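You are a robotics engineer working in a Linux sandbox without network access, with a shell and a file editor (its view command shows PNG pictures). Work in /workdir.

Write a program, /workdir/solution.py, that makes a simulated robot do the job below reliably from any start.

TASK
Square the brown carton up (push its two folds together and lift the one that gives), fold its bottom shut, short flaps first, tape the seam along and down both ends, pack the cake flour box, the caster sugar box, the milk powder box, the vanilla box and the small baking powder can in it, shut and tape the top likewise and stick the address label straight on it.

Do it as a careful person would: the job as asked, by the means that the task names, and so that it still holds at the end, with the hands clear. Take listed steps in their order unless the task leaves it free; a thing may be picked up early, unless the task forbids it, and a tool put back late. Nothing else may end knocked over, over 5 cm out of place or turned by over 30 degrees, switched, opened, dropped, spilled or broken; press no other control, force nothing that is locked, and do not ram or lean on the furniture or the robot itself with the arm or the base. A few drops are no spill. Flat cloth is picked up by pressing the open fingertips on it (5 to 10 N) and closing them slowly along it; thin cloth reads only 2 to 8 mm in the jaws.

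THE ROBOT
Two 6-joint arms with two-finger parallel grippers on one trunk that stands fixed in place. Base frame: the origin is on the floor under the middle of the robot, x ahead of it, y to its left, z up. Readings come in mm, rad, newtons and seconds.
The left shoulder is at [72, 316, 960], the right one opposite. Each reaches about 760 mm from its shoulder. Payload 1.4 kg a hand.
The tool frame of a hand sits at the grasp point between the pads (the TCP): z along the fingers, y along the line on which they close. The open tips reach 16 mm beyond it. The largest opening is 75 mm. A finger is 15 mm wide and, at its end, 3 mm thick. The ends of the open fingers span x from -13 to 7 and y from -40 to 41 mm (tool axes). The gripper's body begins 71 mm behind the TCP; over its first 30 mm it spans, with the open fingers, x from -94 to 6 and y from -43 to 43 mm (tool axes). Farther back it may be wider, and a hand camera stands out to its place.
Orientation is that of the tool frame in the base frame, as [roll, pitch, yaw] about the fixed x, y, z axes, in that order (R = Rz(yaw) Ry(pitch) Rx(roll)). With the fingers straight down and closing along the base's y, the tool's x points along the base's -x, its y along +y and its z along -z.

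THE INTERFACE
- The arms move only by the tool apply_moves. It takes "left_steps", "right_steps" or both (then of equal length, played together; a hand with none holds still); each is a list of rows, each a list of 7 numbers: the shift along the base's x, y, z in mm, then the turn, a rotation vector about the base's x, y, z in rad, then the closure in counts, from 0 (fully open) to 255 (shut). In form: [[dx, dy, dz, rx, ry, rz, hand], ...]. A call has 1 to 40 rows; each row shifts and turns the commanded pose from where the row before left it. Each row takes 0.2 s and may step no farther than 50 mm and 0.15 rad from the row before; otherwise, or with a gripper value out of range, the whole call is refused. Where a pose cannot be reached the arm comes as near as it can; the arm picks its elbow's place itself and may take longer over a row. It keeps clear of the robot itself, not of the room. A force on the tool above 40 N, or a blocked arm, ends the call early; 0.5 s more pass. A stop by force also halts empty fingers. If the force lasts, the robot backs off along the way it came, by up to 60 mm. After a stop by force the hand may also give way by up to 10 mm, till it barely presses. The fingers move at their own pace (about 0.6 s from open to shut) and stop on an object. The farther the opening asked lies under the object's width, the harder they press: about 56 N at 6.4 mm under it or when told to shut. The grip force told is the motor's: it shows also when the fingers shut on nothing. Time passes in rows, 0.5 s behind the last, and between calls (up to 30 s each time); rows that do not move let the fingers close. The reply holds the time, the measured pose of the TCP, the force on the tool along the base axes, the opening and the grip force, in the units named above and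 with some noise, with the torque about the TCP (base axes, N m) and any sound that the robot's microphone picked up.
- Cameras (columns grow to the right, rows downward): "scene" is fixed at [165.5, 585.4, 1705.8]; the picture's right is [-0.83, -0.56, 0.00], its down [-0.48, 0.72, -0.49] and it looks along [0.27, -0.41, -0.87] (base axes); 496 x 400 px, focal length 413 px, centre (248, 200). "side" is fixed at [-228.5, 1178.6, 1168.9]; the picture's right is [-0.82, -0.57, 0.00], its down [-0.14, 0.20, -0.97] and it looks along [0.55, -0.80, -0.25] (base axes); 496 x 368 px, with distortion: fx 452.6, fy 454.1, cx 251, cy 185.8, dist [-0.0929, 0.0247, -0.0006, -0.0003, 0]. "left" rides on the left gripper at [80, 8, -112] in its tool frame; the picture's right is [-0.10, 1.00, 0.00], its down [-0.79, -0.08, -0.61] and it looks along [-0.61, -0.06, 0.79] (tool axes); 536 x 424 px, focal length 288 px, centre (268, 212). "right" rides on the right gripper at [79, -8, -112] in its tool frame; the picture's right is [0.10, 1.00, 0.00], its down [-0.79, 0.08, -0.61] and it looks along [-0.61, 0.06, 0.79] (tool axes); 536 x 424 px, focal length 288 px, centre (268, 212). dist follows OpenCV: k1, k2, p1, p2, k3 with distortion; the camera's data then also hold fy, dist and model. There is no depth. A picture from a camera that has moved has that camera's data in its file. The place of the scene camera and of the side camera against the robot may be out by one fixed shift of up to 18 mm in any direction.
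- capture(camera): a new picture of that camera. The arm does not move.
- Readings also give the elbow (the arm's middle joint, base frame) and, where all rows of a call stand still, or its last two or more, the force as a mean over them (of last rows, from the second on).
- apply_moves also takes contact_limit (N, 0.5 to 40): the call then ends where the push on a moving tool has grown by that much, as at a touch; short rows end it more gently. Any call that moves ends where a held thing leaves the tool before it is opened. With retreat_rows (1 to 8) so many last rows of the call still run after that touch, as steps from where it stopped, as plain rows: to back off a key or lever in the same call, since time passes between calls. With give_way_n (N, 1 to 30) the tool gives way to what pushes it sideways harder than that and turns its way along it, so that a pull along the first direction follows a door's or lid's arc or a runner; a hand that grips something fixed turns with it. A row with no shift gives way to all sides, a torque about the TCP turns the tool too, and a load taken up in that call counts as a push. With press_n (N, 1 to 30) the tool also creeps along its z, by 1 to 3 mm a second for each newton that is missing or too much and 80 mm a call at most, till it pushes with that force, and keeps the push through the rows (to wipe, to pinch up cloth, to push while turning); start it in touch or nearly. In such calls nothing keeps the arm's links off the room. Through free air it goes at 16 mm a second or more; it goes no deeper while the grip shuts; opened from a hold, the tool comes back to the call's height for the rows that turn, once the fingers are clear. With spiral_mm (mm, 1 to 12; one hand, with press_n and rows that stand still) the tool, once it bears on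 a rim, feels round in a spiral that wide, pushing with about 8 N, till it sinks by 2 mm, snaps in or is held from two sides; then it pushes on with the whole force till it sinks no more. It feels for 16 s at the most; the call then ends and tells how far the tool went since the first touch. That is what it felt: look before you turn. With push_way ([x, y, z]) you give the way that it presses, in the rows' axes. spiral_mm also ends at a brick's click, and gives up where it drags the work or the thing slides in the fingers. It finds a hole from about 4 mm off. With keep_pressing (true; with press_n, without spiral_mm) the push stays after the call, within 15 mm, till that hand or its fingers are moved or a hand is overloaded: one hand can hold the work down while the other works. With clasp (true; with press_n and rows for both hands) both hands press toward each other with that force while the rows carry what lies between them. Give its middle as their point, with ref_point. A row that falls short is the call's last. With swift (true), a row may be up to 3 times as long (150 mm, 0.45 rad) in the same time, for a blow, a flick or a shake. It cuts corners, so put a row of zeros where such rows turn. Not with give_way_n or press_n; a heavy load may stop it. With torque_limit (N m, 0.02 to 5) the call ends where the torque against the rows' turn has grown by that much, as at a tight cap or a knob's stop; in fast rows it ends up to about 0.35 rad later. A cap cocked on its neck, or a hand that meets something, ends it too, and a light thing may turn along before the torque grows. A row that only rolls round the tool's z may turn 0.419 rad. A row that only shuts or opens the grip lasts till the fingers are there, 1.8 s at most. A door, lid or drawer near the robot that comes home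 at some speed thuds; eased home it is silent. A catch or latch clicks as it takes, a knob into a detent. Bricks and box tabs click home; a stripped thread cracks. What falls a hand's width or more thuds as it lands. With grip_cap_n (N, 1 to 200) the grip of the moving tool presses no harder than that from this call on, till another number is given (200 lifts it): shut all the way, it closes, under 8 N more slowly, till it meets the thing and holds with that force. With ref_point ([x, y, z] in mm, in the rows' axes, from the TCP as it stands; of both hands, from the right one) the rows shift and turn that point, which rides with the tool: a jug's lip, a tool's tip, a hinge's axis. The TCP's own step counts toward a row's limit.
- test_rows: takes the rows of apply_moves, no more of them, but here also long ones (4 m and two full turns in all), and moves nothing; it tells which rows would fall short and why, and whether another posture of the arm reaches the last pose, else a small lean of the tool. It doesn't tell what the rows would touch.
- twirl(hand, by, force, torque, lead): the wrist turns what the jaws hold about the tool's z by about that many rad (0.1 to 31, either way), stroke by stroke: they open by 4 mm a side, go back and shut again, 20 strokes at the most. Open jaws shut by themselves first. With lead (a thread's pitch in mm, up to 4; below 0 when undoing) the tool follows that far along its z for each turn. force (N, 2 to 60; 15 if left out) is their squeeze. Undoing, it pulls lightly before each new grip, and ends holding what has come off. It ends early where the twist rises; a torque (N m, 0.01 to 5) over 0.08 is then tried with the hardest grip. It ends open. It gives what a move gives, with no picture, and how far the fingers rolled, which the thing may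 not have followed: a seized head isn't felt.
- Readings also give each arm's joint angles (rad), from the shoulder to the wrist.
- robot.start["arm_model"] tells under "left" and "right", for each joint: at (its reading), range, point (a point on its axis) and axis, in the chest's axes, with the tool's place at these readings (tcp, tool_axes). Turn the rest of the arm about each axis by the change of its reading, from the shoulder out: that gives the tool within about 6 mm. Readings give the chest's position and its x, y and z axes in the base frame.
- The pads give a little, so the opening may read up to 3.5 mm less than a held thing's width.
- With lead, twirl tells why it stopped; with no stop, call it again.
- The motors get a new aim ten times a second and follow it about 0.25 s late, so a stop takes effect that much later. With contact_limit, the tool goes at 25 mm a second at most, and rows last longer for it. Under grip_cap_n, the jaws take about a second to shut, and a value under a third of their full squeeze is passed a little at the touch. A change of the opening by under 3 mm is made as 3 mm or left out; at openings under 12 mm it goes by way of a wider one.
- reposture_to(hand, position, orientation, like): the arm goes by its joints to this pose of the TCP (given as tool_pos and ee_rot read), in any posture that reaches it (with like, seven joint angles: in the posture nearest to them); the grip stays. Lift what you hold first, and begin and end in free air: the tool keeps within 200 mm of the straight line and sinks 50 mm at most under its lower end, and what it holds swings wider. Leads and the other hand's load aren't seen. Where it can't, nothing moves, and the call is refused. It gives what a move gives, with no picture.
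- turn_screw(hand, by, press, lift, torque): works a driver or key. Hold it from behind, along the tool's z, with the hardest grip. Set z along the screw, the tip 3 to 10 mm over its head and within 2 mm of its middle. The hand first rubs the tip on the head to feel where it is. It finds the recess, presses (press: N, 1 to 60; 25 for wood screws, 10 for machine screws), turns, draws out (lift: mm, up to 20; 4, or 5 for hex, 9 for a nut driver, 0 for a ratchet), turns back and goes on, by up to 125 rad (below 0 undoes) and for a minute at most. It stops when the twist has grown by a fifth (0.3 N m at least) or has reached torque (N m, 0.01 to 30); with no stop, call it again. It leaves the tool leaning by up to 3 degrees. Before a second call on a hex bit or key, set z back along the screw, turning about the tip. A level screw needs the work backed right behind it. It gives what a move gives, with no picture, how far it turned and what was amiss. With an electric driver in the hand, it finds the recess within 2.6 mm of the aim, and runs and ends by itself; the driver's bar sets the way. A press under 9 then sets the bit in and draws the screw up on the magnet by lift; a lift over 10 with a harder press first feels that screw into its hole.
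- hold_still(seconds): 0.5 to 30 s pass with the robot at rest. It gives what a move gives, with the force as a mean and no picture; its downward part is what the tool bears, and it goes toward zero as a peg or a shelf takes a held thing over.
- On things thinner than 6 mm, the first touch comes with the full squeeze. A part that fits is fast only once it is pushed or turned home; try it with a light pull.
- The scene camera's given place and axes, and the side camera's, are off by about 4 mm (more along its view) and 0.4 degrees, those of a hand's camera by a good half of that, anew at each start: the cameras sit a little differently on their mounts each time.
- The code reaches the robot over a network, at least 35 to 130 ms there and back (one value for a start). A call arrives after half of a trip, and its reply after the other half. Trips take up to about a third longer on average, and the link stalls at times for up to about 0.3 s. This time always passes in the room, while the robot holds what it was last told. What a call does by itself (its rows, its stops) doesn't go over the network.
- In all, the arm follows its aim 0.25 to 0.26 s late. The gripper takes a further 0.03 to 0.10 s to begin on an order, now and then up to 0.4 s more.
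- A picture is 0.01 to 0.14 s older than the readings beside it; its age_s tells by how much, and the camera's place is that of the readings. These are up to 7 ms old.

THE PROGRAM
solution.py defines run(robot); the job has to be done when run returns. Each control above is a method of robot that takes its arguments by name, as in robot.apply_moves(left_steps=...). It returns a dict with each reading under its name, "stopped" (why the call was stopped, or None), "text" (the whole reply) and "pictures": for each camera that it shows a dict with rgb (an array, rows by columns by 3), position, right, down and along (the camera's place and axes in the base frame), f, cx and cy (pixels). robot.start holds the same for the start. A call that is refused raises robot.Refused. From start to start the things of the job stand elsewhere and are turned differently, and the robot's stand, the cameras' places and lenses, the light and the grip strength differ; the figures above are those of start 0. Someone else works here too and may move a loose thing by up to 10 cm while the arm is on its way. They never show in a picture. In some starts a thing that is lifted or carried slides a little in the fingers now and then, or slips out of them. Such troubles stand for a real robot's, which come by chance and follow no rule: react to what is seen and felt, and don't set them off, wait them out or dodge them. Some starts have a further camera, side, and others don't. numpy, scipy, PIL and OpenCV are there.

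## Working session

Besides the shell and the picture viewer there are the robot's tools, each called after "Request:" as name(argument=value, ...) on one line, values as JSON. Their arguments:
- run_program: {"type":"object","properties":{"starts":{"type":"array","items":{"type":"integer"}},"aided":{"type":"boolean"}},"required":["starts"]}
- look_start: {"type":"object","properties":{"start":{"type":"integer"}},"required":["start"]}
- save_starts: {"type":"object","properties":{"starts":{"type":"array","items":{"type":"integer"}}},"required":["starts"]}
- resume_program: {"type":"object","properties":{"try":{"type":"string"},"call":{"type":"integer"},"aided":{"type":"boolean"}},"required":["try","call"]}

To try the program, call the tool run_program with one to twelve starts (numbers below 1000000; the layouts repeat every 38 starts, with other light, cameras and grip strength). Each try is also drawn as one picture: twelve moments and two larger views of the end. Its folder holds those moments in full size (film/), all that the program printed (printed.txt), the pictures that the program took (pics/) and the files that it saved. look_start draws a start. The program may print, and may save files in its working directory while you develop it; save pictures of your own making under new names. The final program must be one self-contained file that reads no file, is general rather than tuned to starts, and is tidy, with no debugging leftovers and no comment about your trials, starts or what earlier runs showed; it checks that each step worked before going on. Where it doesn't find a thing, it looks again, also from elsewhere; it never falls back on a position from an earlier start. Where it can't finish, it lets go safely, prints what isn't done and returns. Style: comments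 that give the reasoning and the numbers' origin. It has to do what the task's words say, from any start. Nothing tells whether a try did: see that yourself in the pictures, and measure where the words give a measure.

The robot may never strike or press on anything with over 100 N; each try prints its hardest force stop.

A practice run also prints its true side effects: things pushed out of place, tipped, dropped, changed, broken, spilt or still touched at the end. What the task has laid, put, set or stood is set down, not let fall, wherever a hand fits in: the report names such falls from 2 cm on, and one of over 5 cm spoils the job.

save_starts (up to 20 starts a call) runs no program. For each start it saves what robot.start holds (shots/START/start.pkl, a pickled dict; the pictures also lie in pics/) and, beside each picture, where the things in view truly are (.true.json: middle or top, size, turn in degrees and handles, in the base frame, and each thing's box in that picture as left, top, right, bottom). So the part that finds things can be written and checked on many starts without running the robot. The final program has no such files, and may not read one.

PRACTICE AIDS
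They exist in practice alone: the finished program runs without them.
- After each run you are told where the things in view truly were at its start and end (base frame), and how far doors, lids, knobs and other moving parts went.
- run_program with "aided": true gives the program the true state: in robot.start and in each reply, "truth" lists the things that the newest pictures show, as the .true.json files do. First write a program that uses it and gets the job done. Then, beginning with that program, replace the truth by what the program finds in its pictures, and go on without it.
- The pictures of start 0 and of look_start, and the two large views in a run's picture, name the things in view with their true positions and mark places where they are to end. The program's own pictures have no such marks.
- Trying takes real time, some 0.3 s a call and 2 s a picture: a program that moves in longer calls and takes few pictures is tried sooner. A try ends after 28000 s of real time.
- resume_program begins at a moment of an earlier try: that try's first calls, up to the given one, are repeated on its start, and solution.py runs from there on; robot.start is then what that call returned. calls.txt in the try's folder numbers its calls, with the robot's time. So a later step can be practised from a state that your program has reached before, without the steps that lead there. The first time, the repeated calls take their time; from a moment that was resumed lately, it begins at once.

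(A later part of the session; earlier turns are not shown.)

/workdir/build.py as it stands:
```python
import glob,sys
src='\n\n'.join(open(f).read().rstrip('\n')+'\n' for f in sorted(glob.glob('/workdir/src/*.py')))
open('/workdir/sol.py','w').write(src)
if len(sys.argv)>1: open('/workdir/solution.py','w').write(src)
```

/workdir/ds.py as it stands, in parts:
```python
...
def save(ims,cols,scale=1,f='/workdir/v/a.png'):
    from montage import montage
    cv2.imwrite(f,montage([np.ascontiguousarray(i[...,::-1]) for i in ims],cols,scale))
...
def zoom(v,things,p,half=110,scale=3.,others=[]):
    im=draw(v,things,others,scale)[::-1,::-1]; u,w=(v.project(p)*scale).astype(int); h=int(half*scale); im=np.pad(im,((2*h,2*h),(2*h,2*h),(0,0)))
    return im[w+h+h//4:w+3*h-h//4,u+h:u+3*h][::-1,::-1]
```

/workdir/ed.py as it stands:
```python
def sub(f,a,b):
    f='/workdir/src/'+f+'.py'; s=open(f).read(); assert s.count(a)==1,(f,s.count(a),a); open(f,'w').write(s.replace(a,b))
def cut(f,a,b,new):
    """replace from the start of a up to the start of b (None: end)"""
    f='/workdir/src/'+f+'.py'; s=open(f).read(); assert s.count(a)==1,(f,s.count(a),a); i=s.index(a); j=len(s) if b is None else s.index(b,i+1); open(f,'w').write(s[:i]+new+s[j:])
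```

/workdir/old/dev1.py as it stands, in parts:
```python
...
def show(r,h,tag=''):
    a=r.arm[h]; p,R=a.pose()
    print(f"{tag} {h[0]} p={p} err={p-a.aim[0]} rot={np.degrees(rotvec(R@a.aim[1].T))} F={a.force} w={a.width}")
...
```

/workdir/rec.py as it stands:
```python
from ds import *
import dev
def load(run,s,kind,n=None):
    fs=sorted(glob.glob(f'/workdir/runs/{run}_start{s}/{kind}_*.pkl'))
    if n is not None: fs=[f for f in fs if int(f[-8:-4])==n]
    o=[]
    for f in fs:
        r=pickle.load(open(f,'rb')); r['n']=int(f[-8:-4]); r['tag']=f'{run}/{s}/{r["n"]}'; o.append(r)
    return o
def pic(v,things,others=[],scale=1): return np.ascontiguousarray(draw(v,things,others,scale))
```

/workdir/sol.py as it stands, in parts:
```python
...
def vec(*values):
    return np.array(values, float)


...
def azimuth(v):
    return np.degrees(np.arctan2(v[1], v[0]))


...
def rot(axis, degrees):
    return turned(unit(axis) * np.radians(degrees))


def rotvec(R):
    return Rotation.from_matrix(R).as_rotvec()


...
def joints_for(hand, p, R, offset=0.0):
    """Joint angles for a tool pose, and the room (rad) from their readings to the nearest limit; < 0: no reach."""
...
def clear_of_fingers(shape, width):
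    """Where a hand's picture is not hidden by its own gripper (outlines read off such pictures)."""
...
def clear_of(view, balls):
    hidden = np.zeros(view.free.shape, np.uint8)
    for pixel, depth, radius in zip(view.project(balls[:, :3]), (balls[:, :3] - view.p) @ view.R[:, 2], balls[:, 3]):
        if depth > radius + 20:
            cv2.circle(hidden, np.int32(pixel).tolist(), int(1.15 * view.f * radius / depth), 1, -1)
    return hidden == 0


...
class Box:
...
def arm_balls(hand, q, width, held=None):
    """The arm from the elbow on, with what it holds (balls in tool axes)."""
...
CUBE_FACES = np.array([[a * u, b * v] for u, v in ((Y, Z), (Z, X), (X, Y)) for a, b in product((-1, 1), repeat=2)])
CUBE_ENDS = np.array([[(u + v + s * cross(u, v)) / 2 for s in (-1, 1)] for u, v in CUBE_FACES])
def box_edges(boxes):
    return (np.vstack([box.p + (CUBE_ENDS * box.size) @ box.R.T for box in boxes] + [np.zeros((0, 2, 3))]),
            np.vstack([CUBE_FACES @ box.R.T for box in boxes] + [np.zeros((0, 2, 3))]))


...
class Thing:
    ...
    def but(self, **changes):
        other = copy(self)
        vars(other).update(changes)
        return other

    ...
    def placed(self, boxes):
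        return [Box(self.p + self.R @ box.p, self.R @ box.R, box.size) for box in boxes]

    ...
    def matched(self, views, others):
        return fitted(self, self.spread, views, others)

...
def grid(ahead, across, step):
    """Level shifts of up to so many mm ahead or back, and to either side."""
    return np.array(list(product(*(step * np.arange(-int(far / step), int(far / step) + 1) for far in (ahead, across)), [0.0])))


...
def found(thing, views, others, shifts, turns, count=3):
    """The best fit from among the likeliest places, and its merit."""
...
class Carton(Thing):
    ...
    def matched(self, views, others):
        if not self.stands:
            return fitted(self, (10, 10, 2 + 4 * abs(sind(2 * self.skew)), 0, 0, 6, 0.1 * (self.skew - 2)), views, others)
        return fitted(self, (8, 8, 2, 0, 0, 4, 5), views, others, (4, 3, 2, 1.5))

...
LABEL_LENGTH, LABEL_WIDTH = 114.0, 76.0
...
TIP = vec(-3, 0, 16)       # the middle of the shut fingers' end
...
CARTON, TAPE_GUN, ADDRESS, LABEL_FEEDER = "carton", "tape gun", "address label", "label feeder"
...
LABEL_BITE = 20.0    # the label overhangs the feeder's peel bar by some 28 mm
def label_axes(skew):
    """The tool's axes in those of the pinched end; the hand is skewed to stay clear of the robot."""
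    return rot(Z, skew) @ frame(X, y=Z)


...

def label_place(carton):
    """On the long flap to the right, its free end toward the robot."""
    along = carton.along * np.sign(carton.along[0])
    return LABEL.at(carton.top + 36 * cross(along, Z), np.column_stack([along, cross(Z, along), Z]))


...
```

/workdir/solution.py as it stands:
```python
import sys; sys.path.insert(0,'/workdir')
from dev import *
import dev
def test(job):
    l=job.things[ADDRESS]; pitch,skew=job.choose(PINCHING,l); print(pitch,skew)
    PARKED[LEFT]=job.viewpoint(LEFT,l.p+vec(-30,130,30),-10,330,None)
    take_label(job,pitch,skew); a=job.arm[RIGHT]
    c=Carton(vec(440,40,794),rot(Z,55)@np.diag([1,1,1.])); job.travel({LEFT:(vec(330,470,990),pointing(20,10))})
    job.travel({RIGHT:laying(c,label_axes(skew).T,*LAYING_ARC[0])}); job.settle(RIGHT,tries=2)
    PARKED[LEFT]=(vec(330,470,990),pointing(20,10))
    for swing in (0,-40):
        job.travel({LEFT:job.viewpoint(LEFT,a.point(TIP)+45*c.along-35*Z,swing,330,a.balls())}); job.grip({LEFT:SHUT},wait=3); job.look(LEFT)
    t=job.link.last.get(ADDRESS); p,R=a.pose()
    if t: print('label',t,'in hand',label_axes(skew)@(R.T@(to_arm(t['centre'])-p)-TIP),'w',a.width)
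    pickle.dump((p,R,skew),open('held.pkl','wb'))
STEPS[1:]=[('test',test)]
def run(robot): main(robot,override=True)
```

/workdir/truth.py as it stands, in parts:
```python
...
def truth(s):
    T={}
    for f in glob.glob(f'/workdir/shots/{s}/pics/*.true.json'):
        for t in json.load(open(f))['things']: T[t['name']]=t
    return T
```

Request:
run_program(starts=[1,7,36], aided=true)

```text
start 1: the program ran to its end; ended at 129 s after 59 calls; force stops 0; side effects: kit label is still touched; picture: runs/074_start1/film.png
truly, at the start (base frame, mm): brown carton middle [369.0, 136.0, 742.0], turned -78.0 degrees; cake flour box middle [316.0, 605.0, 764.0], turned 9.0 degrees; brown carton inside top [326.0, 127.0, 818.0], turned -78.0 degrees; caster sugar box middle [329.0, 521.0, 761.0], turned 9.0 degrees; milk powder box middle [296.0, 438.0, 759.0], turned 9.0 degrees; vanilla box middle [312.0, 371.0, 758.0], turned 9.0 degrees; small baking powder can middle [403.0, 421.0, 764.0], turned 9.0 degrees; address label middle [306.0, -392.0, 823.0], turned -92.0 degrees; brown carton back bottom flap middle [314.0, -29.0, 751.0], turned to 0.0 degrees (shut 90.0, open 0.0); brown carton front bottom flap middle [282.0, 117.0, 742.0], turned to 0.0 degrees (shut 90.0, open 0.0); brown carton back wall middle [401.0, -10.0, 751.0], turned to 178.0 degrees (shut 90.0, open 0.0); brown carton left bottom flap middle [279.0, 152.0, 748.0], turned to 0.0 degrees (shut 90.0, open 0.0); brown carton left wall middle [362.0, 170.0, 748.0], turned to 2.0 degrees (shut 90.0, open 0.0); white goods tray middle [333.0, 496.0, 746.0], turned 9.0 degrees; brown carton back top flap middle [488.0, 8.0, 751.0], turned to -0.0 degrees (shut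 90.0, open 0.0); brown carton front top flap middle [456.0, 155.0, 742.0], turned to 0.0 degrees (shut 90.0, open 0.0)
truly, at the end (base frame, mm): brown carton middle [369.0, 136.0, 742.0], turned -78.0 degrees; cake flour box middle [316.0, 605.0, 764.0], turned 9.0 degrees; brown carton inside top [326.0, 127.0, 818.0], turned -78.0 degrees; caster sugar box middle [329.0, 521.0, 761.0], turned 9.0 degrees; milk powder box middle [296.0, 438.0, 759.0], turned 9.0 degrees; vanilla box middle [312.0, 371.0, 758.0], turned 9.0 degrees; small baking powder can middle [403.0, 421.0, 764.0], turned 9.0 degrees; address label middle [478.0, 36.0, 913.0], turned -33.0 degrees; brown carton back top flap middle [488.0, 8.0, 751.0], turned to -0.0 degrees (shut 90.0, open 0.0); brown carton back wall middle [401.0, -10.0, 751.0], turned to 178.0 degrees (shut 90.0, open 0.0); brown carton back bottom flap middle [314.0, -29.0, 751.0], turned to 0.0 degrees (shut 90.0, open 0.0); carton leaflet middle [646.0, 89.0, 873.0], turned -91.0 degrees; brown carton front top flap middle [456.0, 155.0, 742.0], turned to 0.0 degrees (shut 90.0, open 0.0); brown carton left top flap middle [445.0, 188.0, 748.0], turned to 0.0 degrees (shut 90.0, open 0.0); brown carton left wall middle [362.0, 170.0, 748.0], turned to 2.0 degrees (shut 90.0, open 0.0); brown carton front bottom flap middle [282.0, 117.0, 742.0], turned to 0.0 degrees (shut 90.0, open 0.0)
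truly, parts that move: brown carton back bottom flap turns from 90 (shut) to 0 (open) degrees: 0 at the start, 0 to 0 on the way, 0 at the end; brown carton front bottom flap turns from 90 (shut) to 0 (open) degrees: 0 at the start, 0 to 0 on the way, 0 at the end; brown carton back wall turns from 90 (shut) to 0 (open) degrees: 178 at the start, 178 to 178 on the way, 178 at the end; brown carton left bottom flap turns from 90 (shut) to 0 (open) degrees: 0 at the start, 0 to 0 on the way, 0 at the end; brown carton left wall turns from 90 (shut) to 0 (open) degrees: 2 at the start, 2 to 2 on the way, 2 at the end; brown carton back top flap turns from 90 (shut) to 0 (open) degrees: -0 at the start, -0 to -0 on the way, -0 at the end; brown carton front top flap turns from 90 (shut) to 0 (open) degrees: 0 at the start, 0 to 0 on the way, 0 at the end; brown carton left top flap turns from 90 (shut) to 0 (open) degrees: 0 at the start, 0 to 0 on the way, 0 at the end

start 7: the program ran to its end; ended at 120 s after 59 calls; force stops 0; side effects: kit label is still touched; picture: runs/074_start7/film.png
truly, at the start (base frame, mm): brown carton middle [445.0, 136.0, 742.0], turned -93.0 degrees; cake flour box middle [555.0, 425.0, 764.0], turned -90.0 degrees; brown carton inside top [401.0, 139.0, 818.0], turned -93.0 degrees; caster sugar box middle [470.0, 425.0, 761.0], turned -90.0 degrees; milk powder box middle [393.0, 470.0, 759.0], turned -90.0 degrees; vanilla box middle [325.0, 465.0, 758.0], turned -90.0 degrees; small baking powder can middle [360.0, 367.0, 764.0], turned -90.0 degrees; address label middle [344.0, -357.0, 823.0], turned -91.0 degrees; label feeder middle [370.0, -358.0, 785.0], turned -91.0 degrees; tape board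 middle [431.0, -287.0, 744.0], turned -91.0 degrees; white goods tray middle [445.0, 425.0, 746.0], turned -90.0 degrees; red tape gun middle [436.0, -212.0, 777.0], turned -1.0 degrees; brown carton left bottom flap middle [362.0, 176.0, 748.0], turned to 0.0 degrees (shut 90.0, open 0.0); brown carton left wall middle [447.0, 171.0, 748.0], turned to 2.0 degrees (shut 90.0, open 0.0); brown carton front bottom flap middle [357.0, 141.0, 742.0], turned to 0.0 degrees (shut 90.0, open 0.0); brown carton right bottom flap middle [351.0, -44.0, 744.0], turned to -0.0 degrees (shut 90.0, open 0.0)
truly, at the end (base frame, mm): brown carton middle [445.0, 136.0, 742.0], turned -93.0 degrees; cake flour box middle [555.0, 425.0, 764.0], turned -90.0 degrees; brown carton inside top [401.0, 139.0, 818.0], turned -93.0 degrees; caster sugar box middle [470.0, 425.0, 761.0], turned -90.0 degrees; milk powder box middle [393.0, 470.0, 759.0], turned -90.0 degrees; vanilla box middle [325.0, 465.0, 758.0], turned -90.0 degrees; small baking powder can middle [360.0, 367.0, 764.0], turned -90.0 degrees; address label middle [477.0, 36.0, 907.0], turned -34.0 degrees; brown carton back wall middle [437.0, -13.0, 751.0], turned to 178.0 degrees (shut 90.0, open 0.0); brown carton back top flap middle [526.0, -18.0, 751.0], turned to 0.0 degrees (shut 90.0, open 0.0); brown carton back bottom flap middle [349.0, -9.0, 751.0], turned to 0.0 degrees (shut 90.0, open 0.0); brown carton front top flap middle [534.0, 132.0, 742.0], turned to 0.0 degrees (shut 90.0, open 0.0); brown carton left wall middle [447.0, 171.0, 748.0], turned to 2.0 degrees (shut 90.0, open 0.0); red tape gun middle [436.0, -212.0, 777.0], turned -1.0 degrees; brown carton front bottom flap middle [357.0, 141.0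, 742.0], turned to 0.0 degrees (shut 90.0, open 0.0); brown carton left top flap middle [532.0, 167.0, 748.0], turned to 0.0 degrees (shut 90.0, open 0.0)
truly, parts that move: brown carton left bottom flap turns from 90 (shut) to 0 (open) degrees: 0 at the start, 0 to 0 on the way, 0 at the end; brown carton left wall turns from 90 (shut) to 0 (open) degrees: 2 at the start, 2 to 2 on the way, 2 at the end; brown carton front bottom flap turns from 90 (shut) to 0 (open) degrees: 0 at the start, 0 to 0 on the way, 0 at the end; brown carton right bottom flap turns from 90 (shut) to 0 (open) degrees: -0 at the start, -0 to -0 on the way, -0 at the end; brown carton left top flap turns from 90 (shut) to 0 (open) degrees: 0 at the start, 0 to 0 on the way, 0 at the end; brown carton right wall turns from 90 (shut) to 0 (open) degrees: 2 at the start, 2 to 2 on the way, 2 at the end; brown carton back bottom flap turns from 90 (shut) to 0 (open) degrees: 0 at the start, 0 to 0 on the way, 0 at the end; brown carton front top flap turns from 90 (shut) to 0 (open) degrees: 0 at the start, 0 to 0 on the way, 0 at the end

start 36: the program ran to its end; ended at 121 s after 58 calls; force stops 0; side effects: kit label is still touched; picture: runs/074_start36/film.png
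truly, at the start (base frame, mm): brown carton middle [423.0, 95.0, 742.0], turned -88.0 degrees; cake flour box middle [457.0, 333.0, 764.0], turned -170.0 degrees; brown carton inside top [379.0, 94.0, 818.0], turned -88.0 degrees; caster sugar box middle [442.0, 417.0, 761.0], turned -170.0 degrees; milk powder box middle [472.0, 500.0, 759.0], turned -170.0 degrees; vanilla box middle [455.0, 566.0, 758.0], turned -170.0 degrees; small baking powder can middle [365.0, 514.0, 764.0], turned -170.0 degrees; address label middle [393.0, -417.0, 823.0], turned -88.0 degrees; brown carton back bottom flap middle [338.0, -57.0, 751.0], turned to 0.0 degrees (shut 90.0, open 0.0); brown carton front bottom flap middle [334.0, 92.0, 742.0], turned to 0.0 degrees (shut 90.0, open 0.0); brown carton left bottom flap middle [337.0, 128.0, 748.0], turned to 0.0 degrees (shut 90.0, open 0.0); brown carton back wall middle [427.0, -55.0, 751.0], turned to 178.0 degrees (shut 90.0, open 0.0); brown carton left wall middle [422.0, 130.0, 748.0], turned to 2.0 degrees (shut 90.0, open 0.0); brown carton back top flap middle [516.0, -53.0, 751.0], turned to 0.0 degrees (shut 90.0, open 0.0); brown carton front top flap middle [512.0, 97.0, 742.0], turned to 0.0 degrees (shut 90.0, open 0.0); brown carton left top flap middle [507.0, 132.0, 748.0], turned to 0.0 degrees (shut 90.0, open 0.0)
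truly, at the end (base frame, mm): brown carton middle [423.0, 95.0, 742.0], turned -88.0 degrees; cake flour box middle [457.0, 333.0, 764.0], turned -170.0 degrees; brown carton inside top [379.0, 94.0, 818.0], turned -88.0 degrees; caster sugar box middle [442.0, 417.0, 761.0], turned -170.0 degrees; milk powder box middle [472.0, 500.0, 759.0], turned -170.0 degrees; vanilla box middle [455.0, 566.0, 758.0], turned -170.0 degrees; small baking powder can middle [365.0, 514.0, 764.0], turned -170.0 degrees; address label middle [494.0, 27.0, 912.0], turned -36.0 degrees; brown carton back wall middle [427.0, -55.0, 751.0], turned to 178.0 degrees (shut 90.0, open 0.0); brown carton back top flap middle [516.0, -53.0, 751.0], turned to 0.0 degrees (shut 90.0, open 0.0); brown carton front top flap middle [512.0, 97.0, 742.0], turned to 0.0 degrees (shut 90.0, open 0.0); brown carton back bottom flap middle [338.0, -57.0, 751.0], turned to 0.0 degrees (shut 90.0, open 0.0); brown carton left top flap middle [507.0, 132.0, 748.0], turned to 0.0 degrees (shut 90.0, open 0.0); brown carton left wall middle [422.0, 130.0, 748.0], turned to 2.0 degrees (shut 90.0, open 0.0); brown carton front bottom flap middle [334.0, 92.0, 742.0], turned to 0.0 degrees (shut 90.0, open 0.0); brown carton left bottom flap middle [337.0, 128.0, 748.0], turned to 0.0 degrees (shut 90.0, open 0.0)
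truly, parts that move: brown carton back bottom flap turns from 90 (shut) to 0 (open) degrees: 0 at the start, 0 to 0 on the way, 0 at the end; brown carton front bottom flap turns from 90 (shut) to 0 (open) degrees: 0 at the start, 0 to 0 on the way, 0 at the end; brown carton left bottom flap turns from 90 (shut) to 0 (open) degrees: 0 at the start, 0 to 0 on the way, 0 at the end; brown carton back wall turns from 90 (shut) to 0 (open) degrees: 178 at the start, 178 to 178 on the way, 178 at the end; brown carton left wall turns from 90 (shut) to 0 (open) degrees: 2 at the start, 2 to 2 on the way, 2 at the end; brown carton back top flap turns from 90 (shut) to 0 (open) degrees: 0 at the start, 0 to 0 on the way, 0 at the end; brown carton front top flap turns from 90 (shut) to 0 (open) degrees: 0 at the start, 0 to 0 on the way, 0 at the end; brown carton left top flap turns from 90 (shut) to 0 (open) degrees: 0 at the start, 0 to 0 on the way, 0 at the end
```

```bash
cd /workdir && export OPENBLAS_NUM_THREADS=1 && grep -h "^label" runs/074*/log.txt | sed 's/.*yaw/yaw/' && cat > /tmp/a.py <<'E'
from ed import *
sub('m_label','def label_place','''class HangingLabel(Thing):
    """The label in the jaws, with p at the fingertips: from its pinched third on, the other two droop."""

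    spread = (5, 5, 2, 2, 2, 4, 8, 8)

    def __init__(self, p, R):
        self.p, self.R, self.droops = p, R, vec(18, 5)

    def changed(self, by):
        by = np.pad(by, (0, 8 - len(by)))
        return super().changed(by).but(droops=self.droops + by[6:])

    def boxes(self):
        thirds, start = [], -LABEL_BITE * X
        for droop in np.cumsum([0, *self.droops]):
            R = rot(Y, droop)
            thirds.append(Box(start + LABEL_LENGTH / 6 * R[:, 0], R, (LABEL_LENGTH / 3, LABEL_WIDTH, 0.4)))
            start = start + LABEL_LENGTH / 3 * R[:, 0]
        return self.placed(thirds)

    solids = boxes

    def edges(self):
        """Its outline: the creases between the thirds do not show."""
        ends, faces = box_edges(self.boxes())
        kept = [12 * third + edge for third in range(3) for edge in range(4)] + [4, 6, 29, 31]
        return ends[kept], faces[kept]


def label_place''')
E
python3 - < /tmp/a.py; python3 build.py; cat > /tmp/a.py <<'E'
from rec import *
print(CUBE_FACES[4:8],CUBE_ENDS[4:8].mean(1))
ims=[]
for s in (1,7,36):
    p,R,skew=pickle.load(open(f'runs/074_start{s}/held.pkl','rb')); rs=load('074',s,'shot')[-2:]; views=[r['views'][0] for r in rs]
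    l=HangingLabel(p+R@TIP,R@label_axes(skew).T); t=views[0].truth[ADDRESS]; fr=rs[0]['frame']; tc=fr[1]@vec(*t['centre'])+fr[0]
    for vv in (views[:1],views[1:],views):
        a,m=found(l,vv,[],grid(12,12,4),(-8,-4,0,4,8)); a2,vs=a.matched(vv,[])
        print(s,'m%.2f'%m,(a.p-l.p)@l.R,np.degrees(rotvec(l.R.T@a.R)),a.droops,'centre err',np.mean([b.p for b in a.boxes()],0)-tc,'yaw err %.1f'%(azimuth(a.R[:,1])-90-(t['yaw']+90+azimuth(fr[1][:,0]))),'nominal %.1f'%(azimuth(l.R[:,1])-90-(t['yaw']+90+azimuth(fr[1][:,0]))))
    ims+=[zoom(v,[a2],a.p+a.R@vec(40,0,-10),90,2.5) for v in vs]
save(ims,3)
E
python3 - < /tmp/a.py
```

```text
yaw': -33.0, 'tilt': 38, 'foot_top_z': [880.0, 946.0]} in hand [ 31.3  -1.  -10.9] w 0.3
yaw': -36.0, 'tilt': 39, 'foot_top_z': [878.0, 945.0]} in hand [ 30.5  -2.1 -12.7] w 0.3
yaw': -34.0, 'tilt': 39, 'foot_top_z': [874.0, 941.0]} in hand [ 34.5   3.6 -12. ] w 0.2
[[[-0. -0. -1.]
  [-1. -0. -0.]]

 [[-0. -0. -1.]
  [ 1.  0.  0.]]

 [[ 0.  0.  1.]
  [-1. -0. -0.]]

 [[ 0.  0.  1.]
  [ 1.  0.  0.]]] [[-0.5  0.  -0.5]
 [ 0.5  0.  -0.5]
 [-0.5  0.   0.5]
 [ 0.5  0.   0.5]]
1 m0.17 [-9.8  8.  -4.6] [-3.5  0.   7.5] [17.4  3.2] centre err [-14.1   2.8  -0.2] yaw err 7.7 nominal -0.5
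1 m0.05 [-16.3   3.1  -7.4] [-3.5  0.2  7.9] [19.9  5.8] centre err [-14.9  -6.6  -1.1] yaw err 8.1 nominal -0.5
1 m0.16 [-9.7  8.4 -4.5] [-3.5 -0.   7.7] [17.1  3.3] centre err [-14.5   3.3  -0.1] yaw err 7.9 nominal -0.5
7 m0.06 [-0.8 14.7 -0.4] [-3.5  0.   7.5] [18.5  4.5] centre err [-11.8   8.7   1.7] yaw err 8.3 nominal 0.0
7 m0.08 [-12.2   5.3  -5.6] [-3.4 -0.   7.2] [17.7  4.7] centre err [-11.   -6.8   2. ] yaw err 8.0 nominal 0.0
7 m0.09 [ 0.7 12.9 -0.1] [-3.9  0.2  7.6] [19.5  1.6] centre err [-9.5  8.8  1.1] yaw err 8.6 nominal 0.0
36 m0.11 [-9.6  7.8 -4.4] [-3.5  0.2  7.8] [20.9  7.1] centre err [-14.7   4.5   0.6] yaw err 10.0 nominal 1.4
36 m0.05 [-9.4  7.8 -4.3] [-3.4  0.   7.6] [18.6  5.3] centre err [-14.    5.5   1.6] yaw err 9.7 nominal 1.4
36 m0.11 [-9.4  5.6 -4.1] [-3.1  0.3  6.9] [22.8 10.6] centre err [-12.8   2.5   0.1] yaw err 8.9 nominal 1.4
```

View /workdir/v/a.png

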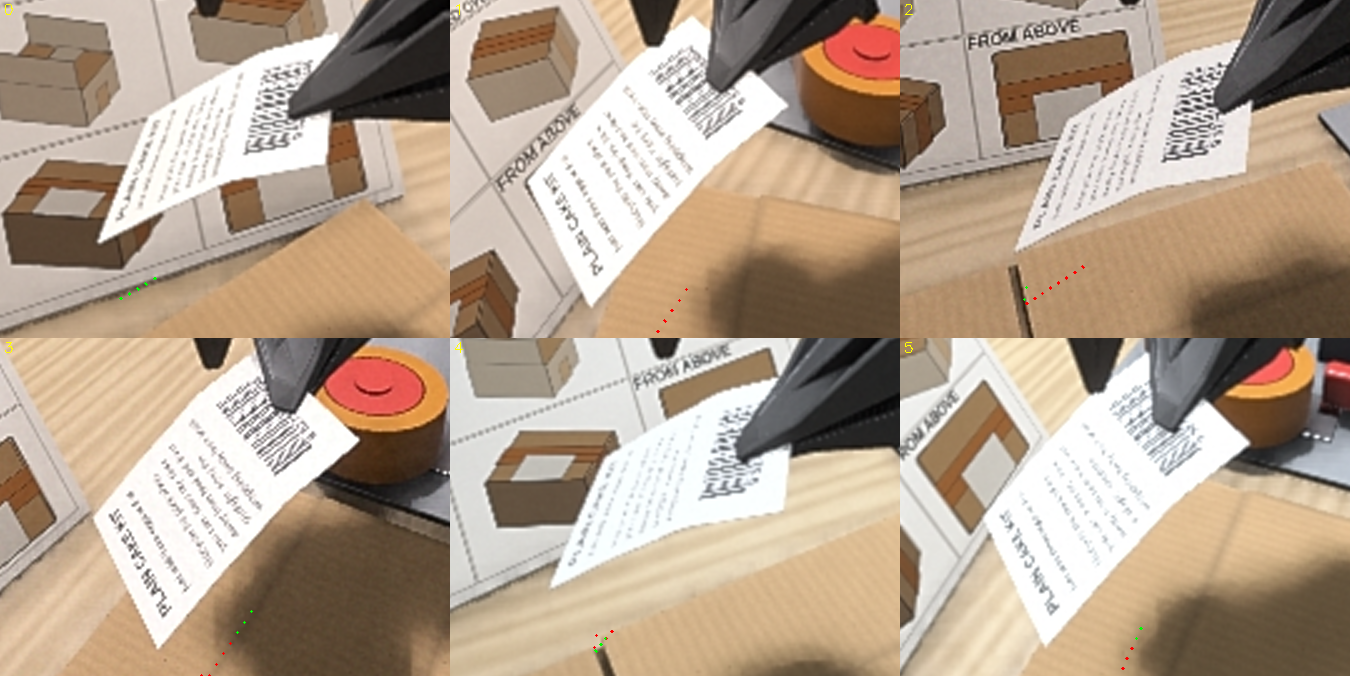

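```bash
cd /workdir && export OPENBLAS_NUM_THREADS=1 && cat > /tmp/a.py <<'E'
from rec import *
ims=[]
for s in (1,7,36):
    p,R,skew=pickle.load(open(f'runs/074_start{s}/held.pkl','rb')); rs=load('074',s,'shot')[-2:]; views=[r['views'][0] for r in rs]
    for v in views: v.free=clear_of_fingers(v.rgb.shape[:2],0)&clear_of(v,arm_balls(RIGHT,joints_for(RIGHT,p,R)[0],0)+[0,0,0,14])
    l=HangingLabel(p+R@TIP,R@label_axes(skew).T); t=views[0].truth[ADDRESS]; fr=rs[0]['frame']; tc=fr[1]@vec(*t['centre'])+fr[0]
    for vv in (views[:1],views[1:],views):
        a,m=found(l,vv,[],grid(12,12,4),(-8,-4,0,4,8)); a2,vs=a.matched(vv,[])
        print(s,'m%.2f'%m,(a.p-l.p)@l.R,np.degrees(rotvec(l.R.T@a.R)),a.droops,'centre err',np.mean([b.p for b in a.boxes()],0)-tc,'yaw err %.1f'%(azimuth(a.R[:,1])-90-(t['yaw']+90+azimuth(fr[1][:,0]))),'none: %.2f'%found(l.at(l.p+vec(0,0,-70),l.R),vv,[],grid(12,12,4),(-8,-4,0,4,8))[1])
    ims+=[zoom(v,[a2],a.p+a.R@vec(40,0,-10),90,2) for v in vs]
save(ims,6,.7)
E
python3 - < /tmp/a.py
```

```text
1 m0.61 [ 1.5 -0.5  0.5] [-0.6  0.5 -0.3] [15.5  3.2] centre err [4.  6.1 0.1] yaw err -0.5 none: 0.31
1 m0.60 [-0.5 -1.6 -0.1] [-1.1  0.2 -0. ] [14.8  3.3] centre err [3.8 4.  0.7] yaw err -0.1 none: 0.13
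1 m0.68 [-0.6  0.   0.6] [-0.7  0.6 -0.5] [15.3  2.9] centre err [2.6 4.8 1.1] yaw err -0.7 none: 0.18
7 m0.61 [0.1 6.9 0.4] [-0.2 -0.1 -0.5] [14.2  3.7] centre err [-0.1  4.   3.6] yaw err -0.3 none: 0.19
7 m0.65 [2.9 5.8 1.6] [-0.6 -0.5 -0.6] [14.8  3.4] centre err [2.6 5.9 3.5] yaw err -0.2 none: 0.17
7 m0.70 [1.5 5.5 0.5] [-0.5 -0.4 -0.4] [14.4  3.5] centre err [1.8 4.4 3.1] yaw err -0.1 none: 0.16
36 m0.55 [-3.1 -6.6 -3. ] [-0.7 -1.  -0.1] [15.   3.4] centre err [5.9 1.4 2. ] yaw err 1.6 none: 0.14
36 m0.55 [-3.9 -1.1 -0.7] [-0.5 -0.7 -0.9] [14.6  3.4] centre err [2.  4.5 4.4] yaw err 0.9 none: 0.13
36 m0.62 [-3.7 -2.4 -1.2] [-0.6 -0.7 -0.8] [15.3  2.8] centre err [2.9 3.7 3.7] yaw err 1.0 none: 0.14
```

View /workdir/v/a.png

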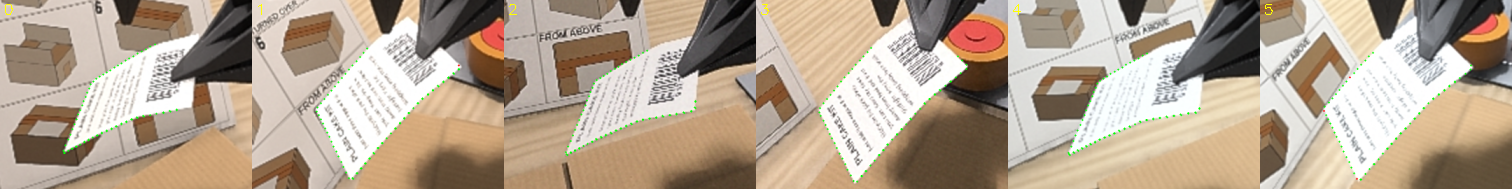

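```bash
cd /workdir && wc -l src/*.py && cat src/m_label.py && cat src/z_run.py
```

```text
   214 src/a_base.py
   280 src/b_robot.py
   127 src/b_room.py
   190 src/c_calib.py
   237 src/c_sight.py
   109 src/d_carton.py
    47 src/e_things.py
   101 src/f_poses.py
   230 src/g_job.py
   256 src/h_erect.py
   132 src/i_shut.py
   231 src/j_tape.py
   161 src/k_move.py
   180 src/l_pack.py
   142 src/m_label.py
    58 src/z_run.py
  2695 total
# ----------------------------------------------------------------------------------------------
# The label. As the leaflet shows it: lengthwise on one long flap, centred, from the edge to the seam.
# ----------------------------------------------------------------------------------------------
LABEL_BITE = 20.0    # the label overhangs the feeder's peel bar by some 28 mm


def label_axes(skew):
    """The tool's axes in those of the pinched end; the hand is skewed to stay clear of the robot."""
    return rot(Z, skew) @ frame(X, y=Z)


def label_jaws(pitch):
    """The opening at which the upper fingertip passes 6 mm over the label while the lower one is 4 mm under it."""
    return (LABEL_BITE * sind(pitch) + 10) / cosd(pitch)


def label_pinch(label, skew, pitch, width, bend=0.0, back=0.0, height=0.0):
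    """The lower finger's face under the free end, which is bent up about the first third; or so far back from there and over it."""
    end = label.p + label.R @ (LABEL_LENGTH / 3 * vec(-0.5 - cosd(bend), 0, sind(bend)) + vec(-back, 0, height))
    R = label.R @ rot(Y, pitch)
    return with_point(end + R @ vec(LABEL_BITE, 0, width / 2), R @ label_axes(skew))


def before_label(label, pitch, skew, height):
    return label_pinch(label, skew, pitch, label_jaws(pitch), 0, LABEL_BITE * cosd(pitch) + 7, height)


class HangingLabel(Thing):
    """The label in the jaws, with p at the fingertips: from its pinched third on, the other two droop."""

    spread = (5, 5, 2, 2, 2, 4, 8, 8)

    def __init__(self, p, R):
        self.p, self.R, self.droops = p, R, vec(18, 5)

    def changed(self, by):
        by = np.pad(by, (0, 8 - len(by)))
        return super().changed(by).but(droops=self.droops + by[6:])

    def boxes(self):
        thirds, start = [], -LABEL_BITE * X
        for droop in np.cumsum([0, *self.droops]):
            R = rot(Y, droop)
            thirds.append(Box(start + LABEL_LENGTH / 6 * R[:, 0], R, (LABEL_LENGTH / 3, LABEL_WIDTH, 0.4)))
            start = start + LABEL_LENGTH / 3 * R[:, 0]
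        return self.placed(thirds)

    solids = boxes

    def edges(self):
        """Its outline: the creases between the thirds do not show."""
        ends, faces = box_edges(self.boxes())
        kept = [12 * third + edge for third in range(3) for edge in range(4)] + [4, 6, 29, 31]
        return ends[kept], faces[kept]


def label_place(carton):
    """On the long flap to the right, its free end toward the robot."""
    along = carton.along * np.sign(carton.along[0])
    return LABEL.at(carton.top + 36 * cross(along, Z), np.column_stack([along, cross(Z, along), Z]))


def laying(carton, hold, back, height):
    """The hand with the label's far end dipped by 25 degrees, the pinched end so far back from its place and over it."""
    place = label_place(carton)
    R = place.R @ rot(Y, 25) @ hold.T
    return with_point(place.p + place.R @ vec(LABEL_BITE - LABEL_LENGTH / 2 - back, 0, height), R)


def label_press(carton, tilt, along, height):
    place = label_place(carton)
    return touching(place.p + place.R @ vec(along, 0, height), Z, pointing(tilt, azimuth(place.p - vec(60, -300, 0))))


# The far end touches first; then the hand comes down on an arc about it, opens a little and draws back.
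LAYING_ARC = (-18, 85), (-16, 52), (-7, 35), (-2, 20), (0, 6)
DRAWING_BACK = (12, 9), (40, 10), (60, 50)
PINCHING = Work(lambda label, *choice: [{RIGHT: before_label(label, *choice, height)} for height in (-4, 40, 90)],
                (35, 45, 53, 60, 65), (15, 24, 5), touches=(ADDRESS, LABEL_FEEDER), width=40, enough=2 * ENOUGH)
PRESSING = Work(lambda carton, tilt: [{RIGHT: label_press(carton, tilt, along, height)} for along, height in ((-45, 0), (45, 0), (0, 40))],
                (20, 32, 44), touches=(ADDRESS,))


def take_label(job, pitch, skew):
    """The hand cannot lie level here. So the lower finger first lifts the free end, which the jaws then bend down."""
    label, arm, width = job.things[ADDRESS], job.arm[RIGHT], label_jaws(pitch)

    def pose(opening, bend, height=0.0):
        return *label_pinch(label, skew, pitch, opening, bend, 0, height), 0 * Z, jaws(opening)

    arm.grip, arm.touch = jaws(width), TIP
    job.approach({RIGHT: before_label(label, pitch, skew, 40)}, ADDRESS)
    view = job.look(RIGHT)
    view.doubt = ON_HAND
    label = fitted(label, (4, 4, 4, 0, 0, 2), [view], [], CLOSE_REACHES)[0]
    job.lead(RIGHT, before_label(label, pitch, skew, -4), speed=60, wait=1)
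    job.settle(RIGHT, tries=2)
    job.lead(RIGHT, pose(width, 0, -4), speed=30, wait=1)
    job.look(LEFT)
    job.lead(RIGHT, *(pose(share * width, (1 - share) * pitch) for share in np.linspace(0.9, 0, 10)), speed=15, wait=3)
    job.look(LEFT)
    require(arm.width < 2, "the fingers caught the feeder")
    del job.room.things[ADDRESS]
    p, R = label_axes(skew).T @ vec(LABEL_LENGTH / 2 - LABEL_BITE, 0, 0) + TIP, label_axes(skew).T
    arm.held = carried(np.array(list(product((-50, 0, 50), (-30, 30), (-8,), (16.0,)))), p, R)
    job.lead(RIGHT, pose(0, pitch, 40), pose(0, pitch, 85), speed=40, wait=1)
    job.look(LEFT)


def lay_label(job):
    arm, (pitch, skew) = job.arm[RIGHT], job.choose(PINCHING, job.things[ADDRESS])
    hold = label_axes(skew).T
    works = [Work(lambda carton: [{RIGHT: laying(carton, hold, *place)} for place in LAYING_ARC[::4] + DRAWING_BACK[1:]]), PRESSING]
    if not job.suits(works, job.carton):
        turn_round(job, job.standing_place(works, [], job.carton, range(25, 81, 5)))
    take_label(job, pitch, skew)
    carton = job.carton
    job.travel({RIGHT: laying(carton, hold, *LAYING_ARC[0])})
    job.settle(RIGHT, tries=2)
    job.look(RIGHT)
    job.lead(RIGHT, *(laying(carton, hold, *place) for place in LAYING_ARC[1:]), speed=30, wait=1)
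    job.grip({RIGHT: jaws(10)}, wait=4)
    arm.held = None
    job.lead(RIGHT, *(laying(carton, hold, *place) for place in DRAWING_BACK), speed=30)
    job.locate(ADDRESS, label_place(carton))


def press_label(job):
    carton, arm, (tilt,) = job.carton, job.arm[RIGHT], job.choose(PRESSING)
    arm.grip, arm.touch = SHUT, TIP
    job.approach({RIGHT: label_press(carton, tilt, 0, 40)})
    for along in (38, 0, -38):
        job.lead(RIGHT, *((*label_press(carton, tilt, along, height), -force * Z) for height, force in ((15, 0), (-2, 0), (-2, 7))), speed=40, wait=3)
        job.lead(RIGHT, (*label_press(carton, tilt, along, 0), 0 * Z), label_press(carton, tilt, along, 15), speed=60)
    job.lead(RIGHT, label_press(carton, tilt, -38, 40))
    job.locate(ADDRESS)


def stick_label(job):
    on_feeder = job.things[ADDRESS]
    job.attempt("lay the label on", lambda: lay_label(job), lambda: job.locate(ADDRESS, on_feeder, hands=[RIGHT]))
    job.attempt("press the label down", lambda: press_label(job))
# ----------------------------------------------------------------------------------------------
# The job from beginning to end.
# ----------------------------------------------------------------------------------------------
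def get_gun_ready(job):
    job.gun_rest = gun_resting_place(job)
    move_gun(job, "turn the tape gun", job.gun_rest)


def erect_carton(job):
    job.attempt("square the carton up", lambda: square_up(job), lambda: find_lying(job, job.carton.skew), lambda: is_square(job.carton))


def stand_carton(job):
    lay = job.carton
    job.attempt("stand the carton up", lambda: carry(job, [], shutting(job)), lambda: job.locate(CARTON, job.carton, lay), lambda: job.carton.stands)


def shut_bottom(job):
    fold_shut(job, 166)


def tape_bottom(job):
    tape_seam(job, [CLASP])


def set_upright(job):
    job.attempt("turn the carton over", lambda: turn_over(job), lambda: find_either_way_up(job), lambda: UP not in job.carton.taped)


def shut_top(job):
    job.attempt("move the carton", lambda: arrange(job, shutting(job)))
    fold_shut(job, 140)


def tape_top(job):
    tape_seam(job, [])


def put_gun_back(job):
    move_gun(job, "put the tape gun back", job.gun_home)


STEPS = [("finding the things", look_round), ("readying the tape gun", get_gun_ready), ("squaring the carton up", erect_carton),
         ("standing it up", stand_carton), ("folding the bottom shut", shut_bottom), ("taping the bottom", tape_bottom),
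         ("turning the carton over", set_upright), ("packing", pack_goods), ("folding the top shut", shut_top),
         ("taping the top", tape_top), ("sticking the label on", stick_label), ("putting the tape gun back", put_gun_back)]


def run(robot):
    job = Job(robot)
    for k, (_, step) in enumerate(STEPS):
        try:
            step(job)
        except Trouble as trouble:
            print(f"Stopped: {trouble}. Not done: {', '.join(name for name, _ in STEPS[k:])}.")
            break
    job.withdraw()
    job.travel(PARKED)
```

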